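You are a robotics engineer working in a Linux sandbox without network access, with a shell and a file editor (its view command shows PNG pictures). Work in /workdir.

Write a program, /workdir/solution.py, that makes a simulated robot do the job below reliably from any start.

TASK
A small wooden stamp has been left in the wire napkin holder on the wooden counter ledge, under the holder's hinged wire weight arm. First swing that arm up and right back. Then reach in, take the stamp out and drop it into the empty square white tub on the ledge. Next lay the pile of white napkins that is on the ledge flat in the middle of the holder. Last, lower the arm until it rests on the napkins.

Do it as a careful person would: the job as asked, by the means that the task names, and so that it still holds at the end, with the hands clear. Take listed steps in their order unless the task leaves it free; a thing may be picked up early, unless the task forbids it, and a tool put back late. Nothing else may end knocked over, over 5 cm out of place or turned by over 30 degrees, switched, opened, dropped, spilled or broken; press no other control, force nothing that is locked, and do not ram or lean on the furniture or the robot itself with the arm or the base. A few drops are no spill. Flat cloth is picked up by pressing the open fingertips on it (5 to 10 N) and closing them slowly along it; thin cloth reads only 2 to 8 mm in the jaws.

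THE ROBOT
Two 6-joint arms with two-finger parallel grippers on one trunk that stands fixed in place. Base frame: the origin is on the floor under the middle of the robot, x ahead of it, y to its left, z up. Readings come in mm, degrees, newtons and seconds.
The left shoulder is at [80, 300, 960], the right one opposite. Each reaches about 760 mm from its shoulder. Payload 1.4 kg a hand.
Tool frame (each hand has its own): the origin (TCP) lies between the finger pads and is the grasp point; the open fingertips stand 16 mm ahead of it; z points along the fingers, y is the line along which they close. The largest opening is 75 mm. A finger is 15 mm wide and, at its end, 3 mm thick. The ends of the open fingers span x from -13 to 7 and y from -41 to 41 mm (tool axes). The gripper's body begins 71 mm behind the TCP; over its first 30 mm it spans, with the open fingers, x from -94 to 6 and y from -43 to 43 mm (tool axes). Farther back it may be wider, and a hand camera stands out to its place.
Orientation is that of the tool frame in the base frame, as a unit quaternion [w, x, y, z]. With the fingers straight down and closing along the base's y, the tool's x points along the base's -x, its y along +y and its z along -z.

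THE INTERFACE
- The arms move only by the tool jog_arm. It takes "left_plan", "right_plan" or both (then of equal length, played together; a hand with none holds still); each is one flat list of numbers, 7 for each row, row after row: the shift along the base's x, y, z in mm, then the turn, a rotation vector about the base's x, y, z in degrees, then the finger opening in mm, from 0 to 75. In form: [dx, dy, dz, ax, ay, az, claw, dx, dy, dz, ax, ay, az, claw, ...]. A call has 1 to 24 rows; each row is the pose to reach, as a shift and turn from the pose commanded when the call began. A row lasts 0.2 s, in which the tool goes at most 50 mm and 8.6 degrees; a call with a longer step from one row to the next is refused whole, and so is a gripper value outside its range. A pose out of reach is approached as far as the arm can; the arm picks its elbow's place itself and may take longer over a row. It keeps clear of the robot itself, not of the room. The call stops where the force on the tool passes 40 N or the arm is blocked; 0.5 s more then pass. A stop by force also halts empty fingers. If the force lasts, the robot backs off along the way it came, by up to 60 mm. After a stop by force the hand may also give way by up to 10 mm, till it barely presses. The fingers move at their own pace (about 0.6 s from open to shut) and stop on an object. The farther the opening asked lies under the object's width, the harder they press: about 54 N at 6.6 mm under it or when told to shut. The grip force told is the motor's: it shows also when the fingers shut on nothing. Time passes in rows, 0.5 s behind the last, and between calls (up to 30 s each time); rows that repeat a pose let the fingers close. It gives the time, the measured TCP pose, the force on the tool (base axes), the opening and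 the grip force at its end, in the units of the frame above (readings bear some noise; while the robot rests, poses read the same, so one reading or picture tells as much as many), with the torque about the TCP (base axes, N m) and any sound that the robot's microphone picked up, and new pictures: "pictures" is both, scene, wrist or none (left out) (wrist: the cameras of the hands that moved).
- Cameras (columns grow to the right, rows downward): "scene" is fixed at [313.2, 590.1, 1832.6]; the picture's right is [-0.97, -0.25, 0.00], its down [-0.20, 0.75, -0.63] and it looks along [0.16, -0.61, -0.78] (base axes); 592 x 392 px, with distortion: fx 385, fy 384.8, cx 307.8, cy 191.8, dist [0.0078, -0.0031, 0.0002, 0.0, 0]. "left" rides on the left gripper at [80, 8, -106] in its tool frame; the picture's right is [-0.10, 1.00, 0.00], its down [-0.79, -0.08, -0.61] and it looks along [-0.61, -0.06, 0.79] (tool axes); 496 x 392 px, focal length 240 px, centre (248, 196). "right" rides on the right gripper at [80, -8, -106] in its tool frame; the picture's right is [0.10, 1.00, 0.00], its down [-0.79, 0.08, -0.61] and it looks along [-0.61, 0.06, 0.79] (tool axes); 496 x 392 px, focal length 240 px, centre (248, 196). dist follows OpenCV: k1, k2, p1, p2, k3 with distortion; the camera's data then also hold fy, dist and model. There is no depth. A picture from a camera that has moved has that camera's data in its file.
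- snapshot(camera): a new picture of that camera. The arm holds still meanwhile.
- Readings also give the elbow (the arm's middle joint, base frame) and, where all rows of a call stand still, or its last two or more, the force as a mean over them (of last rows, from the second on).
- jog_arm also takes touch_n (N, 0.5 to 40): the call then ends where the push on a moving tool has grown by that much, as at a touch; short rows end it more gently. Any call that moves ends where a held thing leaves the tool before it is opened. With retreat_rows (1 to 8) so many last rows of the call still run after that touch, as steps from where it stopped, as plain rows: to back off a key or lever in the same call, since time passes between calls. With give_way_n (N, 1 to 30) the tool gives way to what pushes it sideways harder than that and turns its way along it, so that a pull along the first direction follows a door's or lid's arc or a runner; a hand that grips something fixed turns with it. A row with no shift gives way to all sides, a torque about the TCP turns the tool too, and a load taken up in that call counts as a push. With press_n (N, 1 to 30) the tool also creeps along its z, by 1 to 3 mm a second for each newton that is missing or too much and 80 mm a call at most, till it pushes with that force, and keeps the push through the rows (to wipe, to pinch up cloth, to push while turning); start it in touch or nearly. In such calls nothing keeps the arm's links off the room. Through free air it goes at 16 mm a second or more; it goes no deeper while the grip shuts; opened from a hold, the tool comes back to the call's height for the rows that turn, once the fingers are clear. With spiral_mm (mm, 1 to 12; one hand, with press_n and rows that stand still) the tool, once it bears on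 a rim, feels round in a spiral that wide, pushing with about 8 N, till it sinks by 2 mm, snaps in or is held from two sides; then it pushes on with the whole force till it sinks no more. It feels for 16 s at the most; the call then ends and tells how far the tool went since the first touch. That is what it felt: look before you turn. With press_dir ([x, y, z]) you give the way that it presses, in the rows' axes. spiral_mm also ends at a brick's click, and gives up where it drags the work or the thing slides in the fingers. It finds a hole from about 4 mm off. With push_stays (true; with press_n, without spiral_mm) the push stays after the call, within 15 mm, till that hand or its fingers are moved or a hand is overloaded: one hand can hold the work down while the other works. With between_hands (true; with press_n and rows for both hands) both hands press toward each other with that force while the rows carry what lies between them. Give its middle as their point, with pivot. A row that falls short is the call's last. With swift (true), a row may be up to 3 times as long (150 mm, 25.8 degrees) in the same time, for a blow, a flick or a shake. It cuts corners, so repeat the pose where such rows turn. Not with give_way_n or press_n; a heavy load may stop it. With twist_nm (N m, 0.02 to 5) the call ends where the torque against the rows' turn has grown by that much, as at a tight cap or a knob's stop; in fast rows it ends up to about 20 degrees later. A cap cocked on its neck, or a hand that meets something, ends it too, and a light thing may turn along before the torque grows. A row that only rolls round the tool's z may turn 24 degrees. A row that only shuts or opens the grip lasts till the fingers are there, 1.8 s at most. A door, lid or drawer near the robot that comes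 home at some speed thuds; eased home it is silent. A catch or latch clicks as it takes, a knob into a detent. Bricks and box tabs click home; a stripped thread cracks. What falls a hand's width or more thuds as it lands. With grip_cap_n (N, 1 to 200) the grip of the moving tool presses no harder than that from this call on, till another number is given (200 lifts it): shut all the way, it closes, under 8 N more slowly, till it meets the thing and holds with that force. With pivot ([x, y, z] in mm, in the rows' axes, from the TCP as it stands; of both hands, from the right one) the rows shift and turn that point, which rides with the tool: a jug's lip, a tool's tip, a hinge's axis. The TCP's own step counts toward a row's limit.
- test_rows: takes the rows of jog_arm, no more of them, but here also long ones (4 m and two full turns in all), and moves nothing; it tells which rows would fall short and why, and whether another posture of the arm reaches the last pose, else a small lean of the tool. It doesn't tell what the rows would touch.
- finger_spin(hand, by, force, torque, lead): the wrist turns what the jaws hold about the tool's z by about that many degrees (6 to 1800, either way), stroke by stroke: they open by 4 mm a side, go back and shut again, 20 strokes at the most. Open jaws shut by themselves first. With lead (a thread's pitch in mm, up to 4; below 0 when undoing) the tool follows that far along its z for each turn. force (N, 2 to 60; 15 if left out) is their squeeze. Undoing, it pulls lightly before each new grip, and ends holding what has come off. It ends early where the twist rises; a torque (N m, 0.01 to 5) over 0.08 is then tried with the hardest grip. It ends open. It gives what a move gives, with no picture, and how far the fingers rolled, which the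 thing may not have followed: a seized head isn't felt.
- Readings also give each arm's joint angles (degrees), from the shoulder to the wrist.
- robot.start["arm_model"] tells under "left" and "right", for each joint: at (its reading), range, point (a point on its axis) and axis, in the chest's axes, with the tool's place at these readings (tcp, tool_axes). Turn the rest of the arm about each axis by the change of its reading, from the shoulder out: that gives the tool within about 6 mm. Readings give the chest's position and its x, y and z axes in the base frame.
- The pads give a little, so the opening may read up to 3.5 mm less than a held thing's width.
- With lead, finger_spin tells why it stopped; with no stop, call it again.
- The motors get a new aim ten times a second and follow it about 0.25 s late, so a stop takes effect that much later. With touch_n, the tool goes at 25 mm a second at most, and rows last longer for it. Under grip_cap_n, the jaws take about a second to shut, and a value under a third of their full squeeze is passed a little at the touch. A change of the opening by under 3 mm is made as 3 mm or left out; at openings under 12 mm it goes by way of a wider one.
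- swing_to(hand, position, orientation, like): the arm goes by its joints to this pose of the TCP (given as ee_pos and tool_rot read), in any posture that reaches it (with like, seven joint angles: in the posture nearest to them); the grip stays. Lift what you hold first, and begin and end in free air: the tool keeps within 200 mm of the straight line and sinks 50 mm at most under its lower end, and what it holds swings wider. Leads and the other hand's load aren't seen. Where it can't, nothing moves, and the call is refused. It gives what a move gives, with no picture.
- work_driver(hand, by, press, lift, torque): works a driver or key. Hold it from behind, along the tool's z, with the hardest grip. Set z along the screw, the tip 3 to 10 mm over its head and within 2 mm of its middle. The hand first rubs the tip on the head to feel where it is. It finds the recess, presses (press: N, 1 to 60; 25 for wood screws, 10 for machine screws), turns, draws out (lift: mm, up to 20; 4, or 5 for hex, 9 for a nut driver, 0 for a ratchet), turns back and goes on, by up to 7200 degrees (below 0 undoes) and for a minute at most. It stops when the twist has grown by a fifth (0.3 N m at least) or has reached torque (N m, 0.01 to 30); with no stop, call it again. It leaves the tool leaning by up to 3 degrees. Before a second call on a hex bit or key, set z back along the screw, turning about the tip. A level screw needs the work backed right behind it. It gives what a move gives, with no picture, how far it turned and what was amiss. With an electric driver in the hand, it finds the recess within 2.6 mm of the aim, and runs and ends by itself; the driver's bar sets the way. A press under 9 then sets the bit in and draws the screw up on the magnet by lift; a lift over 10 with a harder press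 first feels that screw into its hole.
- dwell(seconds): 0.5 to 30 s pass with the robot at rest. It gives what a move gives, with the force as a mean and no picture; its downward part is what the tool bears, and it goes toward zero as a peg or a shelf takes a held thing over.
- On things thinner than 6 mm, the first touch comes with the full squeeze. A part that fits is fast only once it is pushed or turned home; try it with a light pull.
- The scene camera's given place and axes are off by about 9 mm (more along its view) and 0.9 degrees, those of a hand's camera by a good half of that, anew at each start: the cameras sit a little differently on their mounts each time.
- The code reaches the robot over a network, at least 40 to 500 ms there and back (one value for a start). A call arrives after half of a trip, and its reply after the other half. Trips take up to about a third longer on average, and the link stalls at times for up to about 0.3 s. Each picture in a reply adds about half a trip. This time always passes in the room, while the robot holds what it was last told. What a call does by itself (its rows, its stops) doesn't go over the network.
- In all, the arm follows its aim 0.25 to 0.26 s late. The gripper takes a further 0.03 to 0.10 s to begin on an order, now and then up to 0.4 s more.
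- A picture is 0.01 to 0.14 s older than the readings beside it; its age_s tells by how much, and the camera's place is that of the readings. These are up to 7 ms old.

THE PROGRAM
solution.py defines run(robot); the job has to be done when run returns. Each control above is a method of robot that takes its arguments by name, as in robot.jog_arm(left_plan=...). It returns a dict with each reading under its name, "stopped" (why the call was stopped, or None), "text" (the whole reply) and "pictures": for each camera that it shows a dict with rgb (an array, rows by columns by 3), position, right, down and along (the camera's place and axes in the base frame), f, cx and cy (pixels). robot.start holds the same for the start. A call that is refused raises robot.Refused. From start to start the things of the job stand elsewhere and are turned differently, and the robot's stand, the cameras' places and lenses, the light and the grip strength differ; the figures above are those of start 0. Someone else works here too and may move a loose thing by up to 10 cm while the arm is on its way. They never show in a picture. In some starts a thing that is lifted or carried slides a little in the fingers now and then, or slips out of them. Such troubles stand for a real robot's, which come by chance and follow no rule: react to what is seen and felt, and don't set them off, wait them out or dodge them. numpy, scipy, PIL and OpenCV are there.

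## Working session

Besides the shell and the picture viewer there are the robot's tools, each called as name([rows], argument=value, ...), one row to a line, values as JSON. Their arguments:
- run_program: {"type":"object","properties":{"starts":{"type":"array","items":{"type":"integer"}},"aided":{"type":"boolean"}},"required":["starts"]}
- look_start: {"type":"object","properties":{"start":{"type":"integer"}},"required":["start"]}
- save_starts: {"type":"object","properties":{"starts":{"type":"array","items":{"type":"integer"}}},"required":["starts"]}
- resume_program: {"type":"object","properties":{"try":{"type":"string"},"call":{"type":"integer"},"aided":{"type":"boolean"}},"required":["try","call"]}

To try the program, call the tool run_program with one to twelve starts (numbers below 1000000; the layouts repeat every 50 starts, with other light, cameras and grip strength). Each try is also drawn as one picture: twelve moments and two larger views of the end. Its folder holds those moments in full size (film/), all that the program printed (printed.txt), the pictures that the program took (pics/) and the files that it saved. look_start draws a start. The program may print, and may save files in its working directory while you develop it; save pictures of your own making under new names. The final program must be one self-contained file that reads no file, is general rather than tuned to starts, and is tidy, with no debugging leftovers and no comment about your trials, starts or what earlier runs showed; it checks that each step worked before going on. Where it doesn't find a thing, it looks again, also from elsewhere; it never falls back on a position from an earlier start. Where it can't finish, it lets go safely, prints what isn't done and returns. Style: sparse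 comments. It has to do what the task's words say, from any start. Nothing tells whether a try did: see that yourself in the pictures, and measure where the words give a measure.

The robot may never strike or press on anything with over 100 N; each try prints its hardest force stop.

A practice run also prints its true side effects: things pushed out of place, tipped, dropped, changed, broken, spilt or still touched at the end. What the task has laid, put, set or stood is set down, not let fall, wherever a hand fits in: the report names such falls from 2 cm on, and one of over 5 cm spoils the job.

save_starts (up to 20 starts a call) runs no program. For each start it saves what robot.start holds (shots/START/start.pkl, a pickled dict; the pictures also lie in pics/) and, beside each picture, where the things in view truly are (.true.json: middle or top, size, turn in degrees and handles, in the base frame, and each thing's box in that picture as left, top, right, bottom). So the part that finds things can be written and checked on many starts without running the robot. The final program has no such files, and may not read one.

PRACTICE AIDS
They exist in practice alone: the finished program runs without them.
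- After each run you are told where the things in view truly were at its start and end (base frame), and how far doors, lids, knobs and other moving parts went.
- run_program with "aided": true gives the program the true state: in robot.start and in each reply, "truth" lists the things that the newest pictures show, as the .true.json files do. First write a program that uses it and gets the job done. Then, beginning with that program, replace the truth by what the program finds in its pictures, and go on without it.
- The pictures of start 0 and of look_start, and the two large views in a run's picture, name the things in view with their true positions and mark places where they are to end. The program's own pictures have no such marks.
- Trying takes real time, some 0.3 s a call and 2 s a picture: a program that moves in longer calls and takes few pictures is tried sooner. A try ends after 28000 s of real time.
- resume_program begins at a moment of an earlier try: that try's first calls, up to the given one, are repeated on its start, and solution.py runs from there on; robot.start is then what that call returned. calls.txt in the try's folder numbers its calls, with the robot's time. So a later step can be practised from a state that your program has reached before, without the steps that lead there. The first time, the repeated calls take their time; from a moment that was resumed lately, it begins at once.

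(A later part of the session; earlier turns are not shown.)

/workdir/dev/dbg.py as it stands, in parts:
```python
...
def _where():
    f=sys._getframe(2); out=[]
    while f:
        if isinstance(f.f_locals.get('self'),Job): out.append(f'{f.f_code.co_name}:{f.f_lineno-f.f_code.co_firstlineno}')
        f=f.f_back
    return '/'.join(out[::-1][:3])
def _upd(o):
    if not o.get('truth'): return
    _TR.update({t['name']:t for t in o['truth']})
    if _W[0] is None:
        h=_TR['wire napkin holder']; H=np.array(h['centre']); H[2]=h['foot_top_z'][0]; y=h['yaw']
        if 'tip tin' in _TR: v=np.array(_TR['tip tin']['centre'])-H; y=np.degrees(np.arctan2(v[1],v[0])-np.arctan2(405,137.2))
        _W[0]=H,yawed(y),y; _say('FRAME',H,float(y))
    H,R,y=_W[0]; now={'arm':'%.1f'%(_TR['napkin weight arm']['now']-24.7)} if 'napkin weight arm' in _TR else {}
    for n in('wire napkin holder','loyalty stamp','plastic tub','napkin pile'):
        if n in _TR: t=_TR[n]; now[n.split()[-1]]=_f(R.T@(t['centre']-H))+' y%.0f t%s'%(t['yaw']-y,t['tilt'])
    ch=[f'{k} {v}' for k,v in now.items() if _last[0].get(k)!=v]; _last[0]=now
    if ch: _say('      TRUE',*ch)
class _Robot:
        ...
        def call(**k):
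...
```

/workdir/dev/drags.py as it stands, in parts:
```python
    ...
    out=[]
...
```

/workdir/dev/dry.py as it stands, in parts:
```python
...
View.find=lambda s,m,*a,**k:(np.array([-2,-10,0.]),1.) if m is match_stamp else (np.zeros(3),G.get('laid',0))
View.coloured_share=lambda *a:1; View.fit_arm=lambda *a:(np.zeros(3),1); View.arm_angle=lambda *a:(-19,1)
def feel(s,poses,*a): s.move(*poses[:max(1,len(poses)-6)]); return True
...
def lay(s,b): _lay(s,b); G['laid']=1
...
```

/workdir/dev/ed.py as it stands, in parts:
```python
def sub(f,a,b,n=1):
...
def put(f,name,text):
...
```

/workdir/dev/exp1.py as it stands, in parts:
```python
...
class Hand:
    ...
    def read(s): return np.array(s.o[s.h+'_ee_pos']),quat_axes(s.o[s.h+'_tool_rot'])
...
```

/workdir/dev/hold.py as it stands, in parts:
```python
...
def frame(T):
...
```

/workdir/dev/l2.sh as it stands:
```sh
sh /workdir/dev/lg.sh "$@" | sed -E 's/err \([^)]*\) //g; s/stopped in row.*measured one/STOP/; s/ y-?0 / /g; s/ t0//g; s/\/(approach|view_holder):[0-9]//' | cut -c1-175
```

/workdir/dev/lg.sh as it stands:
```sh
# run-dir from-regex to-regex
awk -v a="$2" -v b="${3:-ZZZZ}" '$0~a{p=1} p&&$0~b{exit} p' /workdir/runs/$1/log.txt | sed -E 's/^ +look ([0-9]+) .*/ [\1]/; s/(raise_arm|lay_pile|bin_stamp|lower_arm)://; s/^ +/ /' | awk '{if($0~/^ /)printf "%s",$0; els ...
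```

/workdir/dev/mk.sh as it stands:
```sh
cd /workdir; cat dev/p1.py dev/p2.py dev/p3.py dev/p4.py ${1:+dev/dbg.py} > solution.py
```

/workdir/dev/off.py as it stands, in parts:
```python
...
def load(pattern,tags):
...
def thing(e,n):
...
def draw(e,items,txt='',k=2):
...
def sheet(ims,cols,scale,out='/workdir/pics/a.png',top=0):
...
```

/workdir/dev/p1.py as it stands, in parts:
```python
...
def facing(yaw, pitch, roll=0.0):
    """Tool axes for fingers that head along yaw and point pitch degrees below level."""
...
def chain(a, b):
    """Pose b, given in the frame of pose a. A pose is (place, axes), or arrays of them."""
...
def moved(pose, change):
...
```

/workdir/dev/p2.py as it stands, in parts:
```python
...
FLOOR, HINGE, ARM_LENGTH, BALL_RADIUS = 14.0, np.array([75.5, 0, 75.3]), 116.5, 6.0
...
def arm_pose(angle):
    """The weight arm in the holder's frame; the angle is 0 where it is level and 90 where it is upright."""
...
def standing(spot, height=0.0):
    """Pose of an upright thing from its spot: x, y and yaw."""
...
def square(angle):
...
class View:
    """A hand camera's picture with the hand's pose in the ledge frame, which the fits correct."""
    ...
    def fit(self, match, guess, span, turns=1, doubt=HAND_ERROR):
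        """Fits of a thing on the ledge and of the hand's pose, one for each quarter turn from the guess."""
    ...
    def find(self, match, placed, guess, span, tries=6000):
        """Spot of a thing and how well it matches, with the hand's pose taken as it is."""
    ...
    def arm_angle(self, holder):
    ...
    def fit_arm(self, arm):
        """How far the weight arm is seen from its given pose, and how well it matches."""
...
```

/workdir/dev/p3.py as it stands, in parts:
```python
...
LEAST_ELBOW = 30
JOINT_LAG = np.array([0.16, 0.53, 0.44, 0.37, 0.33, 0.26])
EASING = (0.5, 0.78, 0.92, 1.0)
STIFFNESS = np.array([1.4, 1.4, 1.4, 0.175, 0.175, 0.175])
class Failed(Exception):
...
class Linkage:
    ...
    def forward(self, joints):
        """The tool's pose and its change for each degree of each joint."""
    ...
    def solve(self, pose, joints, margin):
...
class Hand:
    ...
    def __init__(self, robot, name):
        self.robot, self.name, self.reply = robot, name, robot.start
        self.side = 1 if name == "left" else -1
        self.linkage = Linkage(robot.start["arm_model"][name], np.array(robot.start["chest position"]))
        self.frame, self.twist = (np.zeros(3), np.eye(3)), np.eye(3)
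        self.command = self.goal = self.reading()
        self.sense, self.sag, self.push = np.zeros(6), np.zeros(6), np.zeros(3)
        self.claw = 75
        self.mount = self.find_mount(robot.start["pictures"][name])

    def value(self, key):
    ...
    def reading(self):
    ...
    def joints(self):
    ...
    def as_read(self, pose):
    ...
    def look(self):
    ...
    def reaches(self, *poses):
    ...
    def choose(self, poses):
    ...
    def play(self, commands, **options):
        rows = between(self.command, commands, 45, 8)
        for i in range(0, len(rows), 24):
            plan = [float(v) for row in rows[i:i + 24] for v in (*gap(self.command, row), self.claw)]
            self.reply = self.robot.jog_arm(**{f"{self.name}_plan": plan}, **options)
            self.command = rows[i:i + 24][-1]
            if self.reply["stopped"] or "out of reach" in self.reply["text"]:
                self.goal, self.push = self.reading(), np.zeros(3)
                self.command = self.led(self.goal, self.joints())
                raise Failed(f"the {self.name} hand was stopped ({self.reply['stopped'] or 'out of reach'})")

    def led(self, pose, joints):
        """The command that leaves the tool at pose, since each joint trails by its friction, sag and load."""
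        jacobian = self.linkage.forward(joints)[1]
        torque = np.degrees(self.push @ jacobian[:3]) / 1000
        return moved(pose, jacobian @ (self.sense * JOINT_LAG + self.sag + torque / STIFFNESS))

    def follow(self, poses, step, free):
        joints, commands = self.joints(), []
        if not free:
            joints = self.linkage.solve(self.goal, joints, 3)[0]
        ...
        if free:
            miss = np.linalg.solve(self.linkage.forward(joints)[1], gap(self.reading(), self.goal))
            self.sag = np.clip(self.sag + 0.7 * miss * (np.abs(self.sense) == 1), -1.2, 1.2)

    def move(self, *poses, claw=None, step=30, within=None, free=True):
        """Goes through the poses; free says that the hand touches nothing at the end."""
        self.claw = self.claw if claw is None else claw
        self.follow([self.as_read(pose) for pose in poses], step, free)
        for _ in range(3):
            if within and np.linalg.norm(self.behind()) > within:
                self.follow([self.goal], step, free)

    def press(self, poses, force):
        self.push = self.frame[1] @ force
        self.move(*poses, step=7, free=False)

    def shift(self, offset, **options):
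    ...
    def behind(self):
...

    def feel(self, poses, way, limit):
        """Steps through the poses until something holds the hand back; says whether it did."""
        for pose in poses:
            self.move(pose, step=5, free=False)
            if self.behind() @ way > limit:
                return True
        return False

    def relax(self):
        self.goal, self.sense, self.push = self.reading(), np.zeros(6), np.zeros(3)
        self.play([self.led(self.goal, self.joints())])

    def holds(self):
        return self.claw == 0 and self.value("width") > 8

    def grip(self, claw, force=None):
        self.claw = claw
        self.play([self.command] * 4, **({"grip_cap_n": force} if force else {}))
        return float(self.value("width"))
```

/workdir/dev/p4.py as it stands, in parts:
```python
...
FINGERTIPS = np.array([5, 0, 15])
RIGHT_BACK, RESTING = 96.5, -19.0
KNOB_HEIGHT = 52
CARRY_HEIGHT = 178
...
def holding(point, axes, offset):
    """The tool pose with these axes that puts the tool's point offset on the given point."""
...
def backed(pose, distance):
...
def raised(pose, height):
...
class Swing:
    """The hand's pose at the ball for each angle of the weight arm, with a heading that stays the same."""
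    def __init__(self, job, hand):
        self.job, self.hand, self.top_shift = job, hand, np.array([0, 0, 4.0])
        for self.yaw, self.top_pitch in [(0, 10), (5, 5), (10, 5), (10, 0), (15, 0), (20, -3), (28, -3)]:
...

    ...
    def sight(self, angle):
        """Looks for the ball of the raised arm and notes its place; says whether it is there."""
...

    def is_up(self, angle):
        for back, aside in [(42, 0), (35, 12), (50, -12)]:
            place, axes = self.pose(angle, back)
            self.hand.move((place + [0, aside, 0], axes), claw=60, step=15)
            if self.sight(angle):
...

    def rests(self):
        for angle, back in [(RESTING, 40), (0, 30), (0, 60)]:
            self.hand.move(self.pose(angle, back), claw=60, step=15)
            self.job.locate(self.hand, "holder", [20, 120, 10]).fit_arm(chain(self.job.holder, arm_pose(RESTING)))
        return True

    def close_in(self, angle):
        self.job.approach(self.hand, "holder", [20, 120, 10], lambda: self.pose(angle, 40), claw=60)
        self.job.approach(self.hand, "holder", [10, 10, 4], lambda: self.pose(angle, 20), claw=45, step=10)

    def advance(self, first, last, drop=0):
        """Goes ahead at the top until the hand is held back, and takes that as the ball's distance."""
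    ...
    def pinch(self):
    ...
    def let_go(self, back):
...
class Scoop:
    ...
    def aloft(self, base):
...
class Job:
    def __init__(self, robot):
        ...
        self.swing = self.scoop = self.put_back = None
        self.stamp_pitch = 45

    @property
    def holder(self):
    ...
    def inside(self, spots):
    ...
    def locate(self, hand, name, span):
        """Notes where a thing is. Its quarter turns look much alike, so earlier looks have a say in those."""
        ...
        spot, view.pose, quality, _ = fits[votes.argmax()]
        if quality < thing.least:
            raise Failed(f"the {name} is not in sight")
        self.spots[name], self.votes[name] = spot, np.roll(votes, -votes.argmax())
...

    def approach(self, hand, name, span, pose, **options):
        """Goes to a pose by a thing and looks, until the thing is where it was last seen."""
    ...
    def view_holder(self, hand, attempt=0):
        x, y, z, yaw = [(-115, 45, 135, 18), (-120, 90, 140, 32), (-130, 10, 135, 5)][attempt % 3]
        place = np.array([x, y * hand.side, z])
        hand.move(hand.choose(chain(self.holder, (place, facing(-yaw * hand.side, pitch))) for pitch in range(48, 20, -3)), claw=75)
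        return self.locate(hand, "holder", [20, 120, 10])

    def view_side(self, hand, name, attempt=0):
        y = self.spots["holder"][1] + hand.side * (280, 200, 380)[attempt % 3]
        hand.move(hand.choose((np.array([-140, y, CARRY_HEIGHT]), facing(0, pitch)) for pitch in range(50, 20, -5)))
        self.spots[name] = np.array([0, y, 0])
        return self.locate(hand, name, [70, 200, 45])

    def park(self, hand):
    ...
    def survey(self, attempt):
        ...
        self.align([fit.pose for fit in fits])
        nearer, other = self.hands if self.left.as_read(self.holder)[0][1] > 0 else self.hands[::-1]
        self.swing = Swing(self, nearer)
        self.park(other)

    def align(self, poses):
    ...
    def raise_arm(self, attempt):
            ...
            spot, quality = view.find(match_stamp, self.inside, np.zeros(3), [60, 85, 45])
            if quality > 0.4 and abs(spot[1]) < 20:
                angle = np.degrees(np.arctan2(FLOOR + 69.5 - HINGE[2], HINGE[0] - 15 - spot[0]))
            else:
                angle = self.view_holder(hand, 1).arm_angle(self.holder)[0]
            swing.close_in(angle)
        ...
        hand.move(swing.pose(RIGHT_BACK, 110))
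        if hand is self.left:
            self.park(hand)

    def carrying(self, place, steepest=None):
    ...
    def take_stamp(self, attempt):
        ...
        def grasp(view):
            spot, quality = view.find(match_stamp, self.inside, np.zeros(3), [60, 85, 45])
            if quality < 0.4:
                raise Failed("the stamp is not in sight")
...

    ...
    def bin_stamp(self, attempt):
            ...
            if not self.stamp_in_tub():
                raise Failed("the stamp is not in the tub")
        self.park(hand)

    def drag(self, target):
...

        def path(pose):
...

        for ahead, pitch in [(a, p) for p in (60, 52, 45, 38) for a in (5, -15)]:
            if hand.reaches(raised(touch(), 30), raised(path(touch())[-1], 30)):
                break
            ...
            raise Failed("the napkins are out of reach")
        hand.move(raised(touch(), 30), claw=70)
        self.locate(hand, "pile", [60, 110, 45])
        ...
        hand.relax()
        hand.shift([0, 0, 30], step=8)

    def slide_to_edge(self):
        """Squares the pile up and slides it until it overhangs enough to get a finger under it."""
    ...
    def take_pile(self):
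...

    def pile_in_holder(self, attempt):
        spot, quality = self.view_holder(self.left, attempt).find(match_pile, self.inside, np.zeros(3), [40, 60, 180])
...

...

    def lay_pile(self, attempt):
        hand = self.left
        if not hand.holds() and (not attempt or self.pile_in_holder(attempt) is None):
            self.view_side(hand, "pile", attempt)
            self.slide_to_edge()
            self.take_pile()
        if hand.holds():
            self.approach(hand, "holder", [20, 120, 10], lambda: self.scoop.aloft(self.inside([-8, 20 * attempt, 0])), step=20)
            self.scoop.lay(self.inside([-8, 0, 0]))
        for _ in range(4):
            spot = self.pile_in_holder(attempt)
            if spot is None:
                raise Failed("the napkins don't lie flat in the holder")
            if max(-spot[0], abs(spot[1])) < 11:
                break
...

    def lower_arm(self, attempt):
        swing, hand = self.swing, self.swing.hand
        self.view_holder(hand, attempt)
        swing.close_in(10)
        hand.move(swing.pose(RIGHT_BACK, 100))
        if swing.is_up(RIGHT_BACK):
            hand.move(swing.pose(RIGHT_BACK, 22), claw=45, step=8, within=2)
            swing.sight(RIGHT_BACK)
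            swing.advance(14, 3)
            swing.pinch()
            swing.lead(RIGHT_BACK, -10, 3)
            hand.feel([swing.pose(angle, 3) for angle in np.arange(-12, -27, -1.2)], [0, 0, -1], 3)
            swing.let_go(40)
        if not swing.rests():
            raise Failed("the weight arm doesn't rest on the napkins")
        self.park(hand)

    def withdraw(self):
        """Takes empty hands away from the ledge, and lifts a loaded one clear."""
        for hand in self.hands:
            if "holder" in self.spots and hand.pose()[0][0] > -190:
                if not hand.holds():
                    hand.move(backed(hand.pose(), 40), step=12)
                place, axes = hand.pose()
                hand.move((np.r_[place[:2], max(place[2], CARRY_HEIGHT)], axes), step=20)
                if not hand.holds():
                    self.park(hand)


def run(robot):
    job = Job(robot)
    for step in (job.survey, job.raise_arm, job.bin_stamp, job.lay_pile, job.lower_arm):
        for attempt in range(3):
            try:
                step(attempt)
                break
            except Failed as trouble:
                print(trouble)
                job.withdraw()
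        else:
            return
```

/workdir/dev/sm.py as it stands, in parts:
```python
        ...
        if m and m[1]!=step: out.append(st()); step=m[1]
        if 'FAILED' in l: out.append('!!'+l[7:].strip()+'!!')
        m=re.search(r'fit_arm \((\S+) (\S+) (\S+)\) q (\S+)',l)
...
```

View /workdir/pics/a.png

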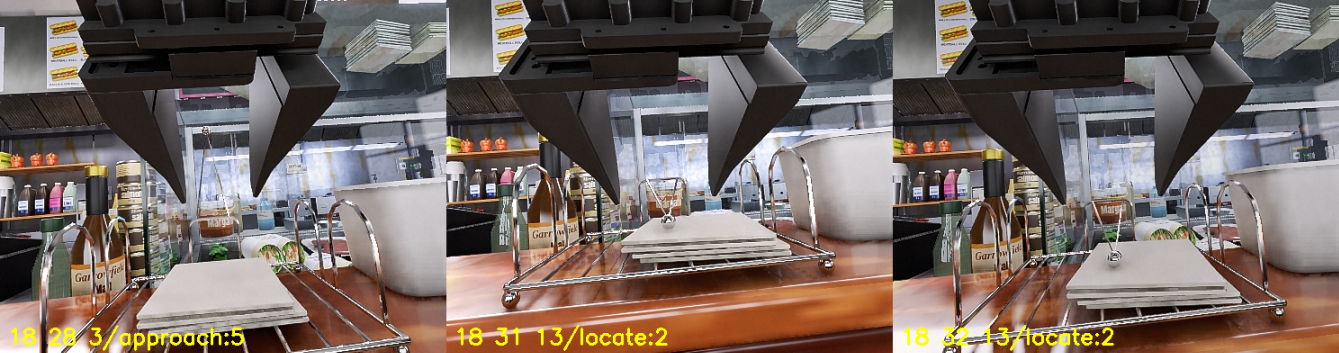

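```bash
cd /workdir && python dev/drags.py 019 24 26 | grep -E '^(28|17|16|20) '; grep '=>' runs/019_start28/log.txt | tr -d '\n' | sed 's/ *=> //g'; echo;  sh dev/l2.sh 019_start24 'drop_stamp' 'ZZZ' | grep -v withdraw | sed 's/stamp ([^)]*) y[-0-9]*//' ; cat > dev/c21.py <<'EOF'
from off import *
D=load('019_start24',lambda t,i:'drop_stamp' in t or 'stamp_in_tub' in t)
sheet([draw(e,[],e['tag'][10:22],k=1) for e in (D[0],D[2],D[3])],3,0.8)
EOF
cd dev && python c21.py
```

```text
16 ask[-63 48] hand[-60 49] pile[-60  47 -343] x-62 p52
17 ask[-26 -66] hand[-25 -72] pile[-39 -63  2] x-52 p60 | ask[10 89] hand[11 92] pile[13 88 25] x-39 p60 | ask[-28 -3] hand[-23 -2] pile[-21  1  0] x-60 p59
20 ask[-23 -128] hand[-23 -129] pile[-30 -121  16] x-45 p60 | ask[5 82] hand[8 85] pile[9 81 15] x-36 p60 | ask[-26  0] hand[-21 -1] pile[-17  0  0] x-53 p59
28 ask[-43 -120] hand[-52 -126] pile[0 0 0] x8 p48 | ask[-40 -118] hand[-47 -118] pile[-1 -1 2] x9 p48 | ask[-46 -120] hand[-53 -120] pile[0 0 0] x9 p48 | ask[-44 -118] hand[-49 -114] pile[0 -1 0] x10 p47 | ask[-45 -115] hand[-50 -114] pile[-3 -2 1] x7 p47 | ask[-43 -123] hand[-44 -127] pile[-43 -113  29] x-36 p52 | ask[-26 28] hand[-28 30] pile[-28 25  0] x-63 p60
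(-32 227 58)(-32 226 57)(6.7 307 58)(6.4 307 58)(2.2 308 59)(8.3 308 58)(3.4 307 58)(0.1 306 57)(6.8 308 60)(6.2 306 61)(4.7 308 62)(7.1 309 60)(7.1 307 60)(3.9 305 59)(8.1 307 59)(7.1 306 60)(4.5 304 59)(5.6 305 60)(3.4 304 61)(5.7 301 61)(-37 191 90)(-37 189 90)(-37 189 90)(-60 212 90)(-65 219 91)

R 6/drop_stamp:6 (-57 -190 175) p47 lag (-0.5 -0.9 0.6) w29.4 [10] fit tub (18.6 -205 84) q 0.46
FAILED the tub is not in sight TRUE  t24
R 2/view_side:2 (-139 -59 179) p45 lag (-0.7 -1.9 -0.5) w29.4 [11] fit tub (27 -211 84) q 0.93 TRUE  t28
R 6/drop_stamp:6 (-58 -187 176) p50 lag (1.0 0.2 0.2) w29.4 [12] fit tub (26 -217 84) q 0.62 TRUE  t6
R 6/drop_stamp:10 (23 -217 97) p27 lag (1.7 0.6 5.3) w29.4 TRUE  t6
R 6/drop_stamp:11 (22 -217 95) p27 lag (0.3 -0.6 1.2) w29.4 TRUE  tub (15.3 -352 50) y83
R 6/drop_stamp:12 (22 -217 95) p27 lag (0.3 -0.4 1.2) w39.4 TRUE pile (328 -481 452) y10
R 6/drop_stamp:13 (25 -217 162) p25 lag (-0.6 0.4 -4.6) w39.4 TRUE pile (4.8 210 8.0) y6
R 7/stamp_in_tub:6 (-0.3 -192 179) p54 lag (1.0 0.7 -3.7) w75.0 [13] fit tub (19.6 -221 82) q 0.55
FAILED the tub is not in sight TRUE pile (328 -481 452) y10
R 2/view_side:2 (-138 -240 177) p50 lag (-1.7 -0.3 0.6) w75.0 [14] fit tub (14.1 -211 83) q 0.87
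R 3/stamp_in_tub:6 (-11.8 -184 175) p55 lag (0.9 -1.8 -0.4) w75.0 [15] fit tub (18.1 -223 82) q 0.47
FAILED the tub is not in sight
```

View /workdir/pics/a.png

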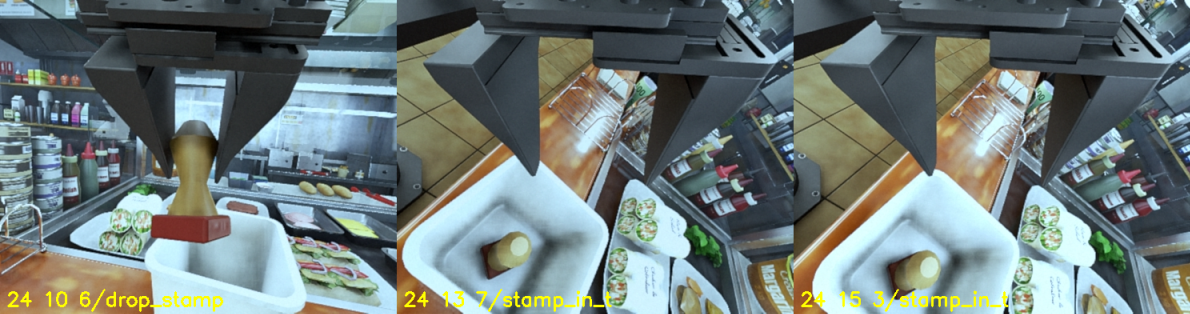

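```bash
cd /workdir && cat > dev/r3.py <<'EOF'
import pickle,numpy as np
exec(''.join(open(f'/workdir/dev/p{i}.py').read() for i in (1,2,3,4)))
d=pickle.load(open('/workdir/shots/0/start.pkl','rb')); L=Linkage(d['arm_model']['left'],np.array(d['chest position']))
for pitch in(60,55):
  for y,z in((300,975),(200,975),(100,990),(0,990),(-50,990)):
    print(pitch,y,[(h,next((x for x in range(700,400,-5) if L.solve(holding([x,y,z+12],facing(h,pitch),FINGERTIPS),L.rest,5)[1]),None)) for h in(20,0,-15,-30)])
EOF
python dev/r3.py
```

```text
60 300 [(20, 590), (0, 595), (-15, 590), (-30, 580)]
60 200 [(20, 570), (0, 585), (-15, 585), (-30, 580)]
60 100 [(20, 515), (0, 535), (-15, 545), (-30, 545)]
60 0 [(20, 415), (0, 470), (-15, 485), (-30, 490)]
60 -50 [(20, None), (0, 410), (-15, 435), (-30, 450)]
55 300 [(20, 615), (0, 620), (-15, 615), (-30, 605)]
55 200 [(20, 595), (0, 610), (-15, 610), (-30, 605)]
55 100 [(20, 540), (0, 565), (-15, 575), (-30, 575)]
55 0 [(20, 450), (0, 495), (-15, 515), (-30, 525)]
55 -50 [(20, None), (0, 445), (-15, 470), (-30, 485)]
```

```bash
cd /workdir && cat > dev/m3.py <<'EOF'
import pickle,glob,numpy as np
np.set_printoptions(suppress=True,precision=2,linewidth=220)
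LAG=np.array([0.16,0.53,0.44,0.37,0.33,0.26])
free=('view_holder','approach','view_side','park','lower_arm:4','lower_arm:5','lower_arm:6','lower_arm:13','raise_arm:14','raise_arm:17','raise_arm:19','raise_arm:20','raise_arm:22','take_stamp:11','take_stamp:13','drag:18','drag:23','nudge:8')
S=[]
for f in sorted(glob.glob('/workdir/runs/019*/log.pkl')):
    if 'start13' in f or 'start17' in f: continue
    P=pickle.load(open(f,'rb'))[1]
    for h in('left','right'): S.append([p for p in P if p['hand']==h and any(t in p['tag'] for t in free)])
A=[p for s in S for p in s]
lead=np.array([p['lead'] for p in A]); se=np.array([p['sense'] for p in A]); J=np.array([p['J'] for p in A]); lev=np.degrees(np.abs(J[:,2,:]))/1000
for j in range(6):
    m=np.abs(se[:,j])==1; X=np.c_[np.ones(m.sum()),se[m,j],se[m,j]*(lev[m,j]-lev[m,j].mean())]; c=np.linalg.lstsq(X,lead[m,j],rcond=1e-3)[0]
    print(j,c,'lever',lev[m,j].mean().round(2),'sd',(lead[m,j]-X@c).std().round(2))
print('friction per run', np.array([[np.mean([p['lead'][j]*p['sense'][j] for p in s]) for j in(1,2)] for s in S if len(s)>8]).T)
for a,b in[(0,0),(.7,0),(.3,0),(.15,.15),(.3,.3),(.15,.3),(.3,.15),(0,.2),(.4,.4)]:
    E=[]
    for s in S:
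        sag=np.zeros(6); fr=LAG.copy()
        for p in s:
            miss=p['lead']-sag-fr*p['sense']; m=np.abs(p['sense'])==1
            E.append((p['J']@(miss*m))[2]); sag+=a*miss*m; fr+=b*miss*m*p['sense']
    print(a,b,'rms z %.2f'%np.sqrt(np.mean(np.square(E))),np.percentile(np.abs(E),[50,90,99]))
EOF
python dev/m3.py
```

```text
0 [0.01 0.2  0.  ] lever 0.0 sd 0.12
1 [-0.08  0.63  1.53] lever 0.49 sd 0.29
2 [-0.09  0.4   1.13] lever 0.38 sd 0.55
3 [-0.01  0.4   1.66] lever 0.15 sd 0.41
4 [0.01 0.32 1.77] lever 0.02 sd 0.21
5 [0.   0.28 2.4 ] lever 0.0 sd 0.17
friction per run [[0.7  0.65 0.53 0.68 0.58 0.67 0.65 0.57 0.61 0.54 0.63 0.47 0.61 0.65]
 [0.62 0.47 0.18 0.56 0.47 0.5  0.31 0.45 0.44 0.38 0.47 0.49 0.26 0.33]]
0 0 rms z 2.63 [1.46 4.69 6.67]
0.7 0 rms z 2.87 [1.67 4.7  8.97]
0.3 0 rms z 2.60 [1.7  4.22 7.1 ]
0.15 0.15 rms z 2.38 [1.52 4.   6.42]
0.3 0.3 rms z 2.62 [1.54 4.19 6.78]
0.15 0.3 rms z 2.51 [1.6  4.05 6.75]
0.3 0.15 rms z 2.47 [1.49 4.13 6.46]
0 0.2 rms z 2.63 [1.62 4.24 7.27]
0.4 0.4 rms z 2.86 [1.6  4.6  7.96]
```

```bash
cd /workdir && python - <<'EOF'
import sys; sys.path.insert(0,'dev')
from ed import *
# --- hand
sub('p3','JOINT_LAG = np.array([0.16, 0.53, 0.44, 0.37, 0.33, 0.26])','FRICTION, FRICTION_PER_METRE = np.array([0.2, 0.0, -0.06, 0.2, 0.3, 0.28]), 1.28')
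sub('p3','''        self.sense, self.sag, self.push = np.zeros(6), np.zeros(6), np.zeros(3)
''','''        self.sense, self.sag, self.friction = np.zeros(6), np.zeros(6), FRICTION
        self.push = self.trim = np.zeros(3)
''')
sub('p3','''                self.goal, self.push = self.reading(), np.zeros(3)
                self.command = self.led(self.goal, self.joints())
''','''                self.command = self.goal = self.reading()
                self.push = self.trim = np.zeros(3)
''')
put('p3','led','''
    def led(self, pose, joints):
        """The command that leaves the tool at pose, since each joint trails by its friction, sag and load."""
        jacobian = self.linkage.forward(joints)[1]
        levers = np.degrees(jacobian[:3]) / 1000
        friction = self.friction + FRICTION_PER_METRE * np.abs(levers[2])
        lead = jacobian @ (self.sense * friction + self.sag + self.push @ levers / STIFFNESS)
        return moved(pose, lead + np.r_[self.frame[1] @ self.trim, 0, 0, 0])
''')
sub('p3','''            self.sag = np.clip(self.sag + 0.7 * miss * (np.abs(self.sense) == 1), -1.2, 1.2)
''','''            lesson = 0.15 * miss / max(1, np.abs(miss).max()) * (np.abs(self.sense) == 1)
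            self.sag, self.friction = self.sag + lesson, self.friction + lesson * self.sense
''')
put('p3','move','''
    def move(self, *poses, claw=None, step=30, within=None, free=True):
        """Goes through the poses; free says that the hand touches nothing at the end."""
        self.claw = self.claw if claw is None else claw
        if free:
            self.trim = np.zeros(3)
        self.follow([self.as_read(pose) for pose in poses], step, free)
        for _ in range(3):
            if within and np.linalg.norm(self.behind()) > within:
                self.trim = self.trim + 0.3 * np.clip(self.behind(), -6, 6)
                self.follow([self.goal], step, free)
''')
put('p3','feel','''
    def feel(self, poses, way, limit):
        """Steps through the poses until something holds the hand back; says whether it did."""
        usual = np.clip(self.behind() @ way, 0, 3)
        for pose in poses:
            self.move(pose, step=5, free=False)
            held = self.behind() @ way
            if held - usual > limit:
                return True
            usual = np.clip(held, 0, usual)
            self.trim = self.trim + 0.5 * np.clip(self.behind() - held * way, -6, 6)
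        return False
''')
put('p3','relax','''
    def relax(self):
        self.goal, self.sense = self.reading(), np.zeros(6)
        self.push = self.trim = np.zeros(3)
        self.play([self.led(self.goal, self.joints())])
''')
put('p3','grip','''
    def grip(self, claw, force=None):
        self.claw = claw
        options = {"grip_cap_n": force} if force else {}
        try:
            self.play([self.command] * 4, **options)
        except Failed:
            # A thing that only shifts between the closing fingers also stops the call.
            self.play([self.command] * 4, **options)
        return float(self.value("width"))
''')
# --- job
put('p2','arm_angle','')
sub('p4','RIGHT_BACK, RESTING = 96.5, -19.0','RIGHT_BACK, ON_NAPKINS, RIGHT_DOWN = 96.5, -19.0, -24.7')
put('p4','rests','''
    def rests(self):
        self.hand.move(self.pose(0, 30), claw=60, step=15)
        view = self.job.locate(self.hand, "holder", [20, 120, 10])
        return view.fit_arm(chain(self.job.holder, arm_pose(ON_NAPKINS)))[1] > 0.41
''')
sub('p4','''        if quality < thing.least:
''','''        expected = np.linalg.norm((spot - self.spots[name])[:2]) < 15
        if quality < thing.least * (0.7 if expected else 1):
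''')
sub('p4','        self.stamp_pitch = 45\n','        self.stamp_pitch, self.lowest_angle = 45, RIGHT_DOWN\n')
sub('p4','''        place = np.array([x, y * hand.side, z])
''','''        place = np.array([x, y * hand.side, z])
        self.park_all(but=hand)
''')
sub('p4','''(280, 200, 380)[attempt % 3]
''','''(280, 200, 380)[attempt % 3]
        self.park_all(but=hand)
''')
put('p4','park','''
    def park_all(self, but=None):
        for hand in self.hands:
            place = np.array([330, 300 * hand.side, 1135.0])
            if hand is not but and not hand.holds() and np.linalg.norm(hand.reading()[0] - place) > 30:
                hand.claw = 75
                hand.follow([(place, facing(0, 50))], 40, True)
''')
sub('p4','''        nearer, other = self.hands if self.left.as_read(self.holder)[0][1] > 0 else self.hands[::-1]
        self.swing = Swing(self, nearer)
        self.park(other)
''','''        self.swing = Swing(self, self.left if self.left.as_read(self.holder)[0][1] > 0 else self.right)
''')
sub('p4','quality > 0.4 and abs(spot[1]) < 20','quality > 0.33 and abs(spot[1]) < 20')
sub('p4','if quality < 0.4:','if quality < 0.33:')
sub('p4','self.view_holder(hand, 1).arm_angle(self.holder)[0]','self.lowest_angle')
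sub('p4','''        if hand is self.left:
            self.park(hand)
''','')
sub('p4','''not in the tub")
        self.park(hand)
''','''not in the tub")
''')
sub('p4','''        for ahead, pitch in [(a, p) for p in (60, 52, 45, 38) for a in (5, -15)]:
            if hand.reaches(raised(touch(), 30), raised(path(touch())[-1], 30)):''','''        # Only steep fingers bring their pads down on the paper.
        for ahead, pitch in [(5, 60), (-15, 60), (-15, 57), (-30, 57), (-30, 54), (-42, 54), (-42, 51)]:
            if hand.reaches(raised(touch(), 10), raised(path(touch())[-1], 10)):''')
sub('p4','hand.move(raised(touch(), 30), claw=70)','hand.move(backed(touch(), 35), claw=min(70, 95 + 1.5 * ahead))')
sub('p4','hand.shift([0, 0, 30], step=8)','hand.move(raised(hand.pose(), 10), backed(raised(hand.pose(), 10), 20), step=8)')
put('p3','shift','')
put('p4','pile_in_holder','''
    def pile_in_holder(self, hand, attempt):
        spot, quality = self.view_holder(hand, attempt).find(match_pile, self.inside, np.zeros(3), [50, 55, 180])
        return spot if quality > 0.5 else None
''')
put('p4','nudge','''
    def nudge(self, hand, spot):
        """Pushes the pile toward the holder's middle with the shut fingertips."""
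        way = np.array([1, 0, 0] if -spot[0] > abs(spot[1]) else [0, -np.sign(spot[1]), 0])
        touch = np.array([spot[0] - 15 * abs(way[1]), spot[1], FLOOR + 8]) - 56 * way
        start, end = np.clip(touch - 12 * way, [-150, -100, 0], 100), touch - (spot @ way) * way
        choices = [facing(-yaw * way[1], pitch) for yaw in (40, 30, 20) for pitch in (36, 30, 25)]
        pose = hand.choose(chain(self.holder, holding(start, axes, FINGERTIPS)) for axes in choices)
        hand.move(backed(pose, 90), claw=0, step=20)
        hand.move(backed(pose, 30), step=10, within=4)
        hand.move(pose, (pose[0] + self.holder[1] @ (end - start), pose[1]), pose, step=5, free=False)
        hand.move(backed(pose, 90), step=12)

    def centre_pile(self, attempt):
        hand = self.left
        for _ in range(6):
            spot = self.pile_in_holder(hand, attempt)
            if spot is None:
                raise Failed("the napkins don't lie flat in the holder")
            if max(-spot[0], abs(spot[1])) < 12:
                return
            if -spot[0] > abs(spot[1]) or spot[1] * hand.side < 0:
                self.nudge(hand, spot)
            else:
                hand = self.right if hand is self.left else self.left
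        raise Failed("the napkins would not slide to the middle of the holder")
''')
put('p4','lay_pile','''
    def lay_pile(self, attempt):
        hand = self.left
        may_be_in = attempt or self.lowest_angle == ON_NAPKINS
        if not hand.holds() and (not may_be_in or self.pile_in_holder(hand, attempt) is None):
            self.view_side(hand, "pile", attempt)
            self.slide_to_edge()
            self.take_pile()
        if hand.holds():
            self.approach(hand, "holder", [20, 120, 10], lambda: self.scoop.aloft(self.inside([-8, 20 * attempt, 0])), step=20)
            self.scoop.lay(self.inside([-8, 0, 0]))
        self.centre_pile(attempt)
        self.lowest_angle = ON_NAPKINS
''')
put('p4','lower_arm','''
    def lower_arm(self, attempt):
        swing, hand = self.swing, self.swing.hand
        self.view_holder(hand, attempt)
        if attempt and swing.rests():
            return
        swing.close_in(10)
        hand.move(swing.pose(RIGHT_BACK, 100))
        if not swing.is_up(RIGHT_BACK):
            raise Failed("the weight arm is not in sight")
        hand.move(swing.pose(RIGHT_BACK, 24), claw=45, step=8)
        swing.sight(RIGHT_BACK)
        swing.advance(20, 3)
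        swing.pinch()
        swing.lead(RIGHT_BACK, -10, 3)
        hand.feel([swing.pose(angle, 3) for angle in np.arange(-12, -27, -1.2)], np.array([0, 0, -1]), 3)
        swing.let_go(40)
        if not swing.rests():
            raise Failed("the weight arm doesn't rest on the napkins")

    def check_pile(self, attempt):
        spot = self.pile_in_holder(self.swing.hand, attempt)
        if spot is None or max(-spot[0], abs(spot[1])) > 16:
            raise Failed("the napkins are no longer in the middle of the holder")
''')
put('p4','withdraw','''
    def withdraw(self):
        """Takes empty hands away from the ledge, and lifts a loaded one clear."""
        for hand in self.hands:
            if self.swing and hand.pose()[0][0] > -190:
                if not hand.holds():
                    hand.move(backed(hand.pose(), 40), step=12)
                place, axes = hand.pose()
                hand.move((np.r_[place[:2], max(place[2], CARRY_HEIGHT)], axes), step=20)
        if self.swing:
            self.park_all()

    def work(self, *steps):
        """Does the steps in turn, with several attempts at each; says whether all of them worked."""
        for step in steps:
            for attempt in range(4):
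                try:
                    step(attempt)
                    break
                except Failed as trouble:
                    print(trouble)
                    self.withdraw()
            else:
                return False
        return True
''')
put('p4','run','''
def run(robot):
    job = Job(robot)
    if job.work(job.survey, job.raise_arm, job.bin_stamp, job.lay_pile, job.lower_arm) and not job.work(job.check_pile):
        job.work(job.raise_arm, job.lay_pile, job.lower_arm, job.check_pile)
    job.park_all()
''')
EOF
export OMP_NUM_THREADS=1; python dev/dry.py | grep -v "set() {'stamp_in_tub:6/approach:4': \[[0-9., ]*\]}"; sh dev/mk.sh d
cd dev; cat > c26.py <<'EOF'
from off import *
from multiprocessing import Pool
cv2.setNumThreads(1)
D=load('019*',lambda t,i:t.startswith('lower_arm:3/'))[1::2]+load('019*',lambda t,i:t.startswith('lower_arm:13'))[1::3]+load('016*',lambda t,i:t.startswith('lower_arm:13'))[:8]
def one(i):
    e=D[i]; v=View(e['P'],e['belief'],e['mt'])
    f=v.fit(match_holder,e['spots']['holder'],[20,120,10])[0]; v.pose=f.pose
    sh,q=v.fit_arm(chain(standing(f.spot),arm_pose(-19))); ins=lambda s:chain(standing(f.spot),standing(s,FLOOR))
    return e['truth']['napkin weight arm']['now']<20,'%.2f(%.0f,%.0f)p%.2fs%.2f'%(q,*sh[1:],v.find(match_pile,ins,np.zeros(3),[50,55,180])[1],v.find(match_stamp,ins,np.zeros(3),[60,85,45])[1])
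with Pool(2) as p: R=p.map(one,range(len(D)))
for k in(0,1): print(k,*[r[1] for r in R if r[0]==k])
EOF
python c26.py
```

```text
0 0.15(3,19)p0.87s0.09 0.23(-4,11)p0.81s0.25 0.28(20,13)p1.01s0.21 0.13(-12,5)p0.94s0.17 0.37(27,11)p0.95s0.17 0.35(8,7)p0.91s0.13 0.16(-8,-4)p0.93s0.22 0.09(8,-8)p0.87s0.12 0.32(10,11)p0.87s0.15 0.31(8,12)p0.92s0.14
1 0.48(0,-4)p0.82s0.18 0.97(0,-3)p0.95s0.20 0.99(1,-3)p0.96s0.18 0.48(-0,-7)p0.78s0.12 0.65(-2,-4)p0.77s0.22 0.95(1,-3)p0.95s0.20 0.59(-0,-5)p0.87s0.14 0.78(1,-1)p0.78s0.09 0.65(0,-3)p0.83s0.01 0.70(0,-1)p0.79s0.08 0.78(-0,-3)p0.73s0.07 0.75(0,-4)p0.82s0.02 0.62(-6,-4)p0.80s0.09 0.54(-2,-4)p0.83s0.20 0.57(-2,-3)p0.80s0.10 0.60(-2,-3)p0.80s0.20 0.54(-4,-3)p0.82s0.14 0.60(-2,-4)p0.79s0.19 0.47(0,-2)p0.83s0.05 0.69(-0,-1)p0.89s0.16
```

```bash
cd /workdir && python - <<'EOF'
import sys; sys.path.insert(0,'dev')
from ed import *
put('p4','rests','')
put('p4','sight','''
    def sight(self, angle, back, aside=0):
        """Looks for the ball of the raised arm and notes its place; says whether it is there."""
        place, axes = self.pose(angle, back)
        self.hand.move((place + [0, aside, 0], axes), claw=55, step=12)
        arm = chain(self.job.holder, moved(arm_pose(angle), np.r_[self.top_shift, 0, 0, 0]))
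        shift, quality = self.hand.look().fit_arm(arm)
        if quality > ARM_SEEN:
            self.top_shift += shift
        return quality > ARM_SEEN
''')
put('p4','is_up','''
    def is_up(self, angle):
        return any(self.sight(angle, back, aside) for back, aside in [(42, 0), (35, 12), (50, -12)])
''')
sub('p4','''    def close_in(self, angle):
''','''    def close_in(self, angle):
        self.top_shift[1:] = 0, 4
''')
sub('p4','job, hand, np.array([0, 0, 4.0])','job, hand, np.zeros(3)')
sub('p4','KNOB_HEIGHT =','ARM_SEEN, STAMP_SEEN = 0.41, 0.36\nKNOB_HEIGHT =')
sub('p4','0.33','STAMP_SEEN',0)
put('p4','lower_arm','''
    def lower_arm(self, attempt):
        swing, hand = self.swing, self.swing.hand
        self.view_holder(hand, attempt)
        swing.close_in(10)
        hand.move(swing.pose(RIGHT_BACK, 100))
        if swing.is_up(RIGHT_BACK) and swing.sight(RIGHT_BACK, 24):
            swing.advance(20, 3)
            swing.pinch()
            swing.lead(RIGHT_BACK, -10, 3)
            hand.feel([swing.pose(angle, 3) for angle in np.arange(-12, -27, -1.2)], np.array([0, 0, -1]), 3)
            swing.let_go(40)
        shift, quality = self.view_holder(hand, attempt).fit_arm(chain(self.holder, arm_pose(ON_NAPKINS)))
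        if quality < ARM_SEEN or np.linalg.norm(shift) > 12:
            raise Failed("the weight arm doesn't rest on the napkins")
''')
s=open('dev/sm.py').read()
s=s.replace("out.append('!!'+l[7:].strip()+'!!')","out.append('!!'+re.sub(r'was stopped .*hand\\): ','',l[11:].strip())[:42]+'!!')").replace("(?:\\w+:\\d+/)?","")
open('dev/sm.py','w').write(s)
s=open('dev/dbg.py').read().replace("if isinstance(f.f_locals.get('self'),Job):","if isinstance(f.f_locals.get('self'),Job) and f.f_code.co_name!='work':"); open('dev/dbg.py','w').write(s)
EOF
export OMP_NUM_THREADS=1; python dev/dry.py | grep -v "set() {'stamp_in_tub:6/approach:4': \[[0-9., ]*\]}"; sh dev/mk.sh d; for s in 13 16 18 19 20 22 23 28; do grep -A2 'look.*\(raise_arm:14\|lower_arm:5\)' runs/019_start$s/log.txt | grep fit_arm | head -2 | tr -d '\n' | sed 's/ *fit_arm//g'; echo; done
```

```text
 (-0.1 -7.1 -3.0) q 0.56 (0.0 3.6 -0.9) q 0.79
 (-0.1 -2.5 1.0) q 0.67 (-0.0 1.7 1.1) q 0.60
 (-0.1 -2.1 2.6) q 0.63 (-0.1 3.1 -3.2) q 0.62
 (0.0 1.1 0.9) q 0.61 (-0.1 -5.2 0.1) q 0.59
 (0.1 -3.9 1.1) q 0.55 (0.0 4.3 -2.2) q 0.54
 (-0.0 0.4 1.9) q 0.64 (0.0 -3.5 -1.5) q 0.56
 (0.0 2.8 -1.7) q 0.68 (0.1 -4.9 -1.6) q 0.70
 (0.4 1.1 3.1) q 0.71 (-0.1 -4.5 -2.1) q 0.71
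```

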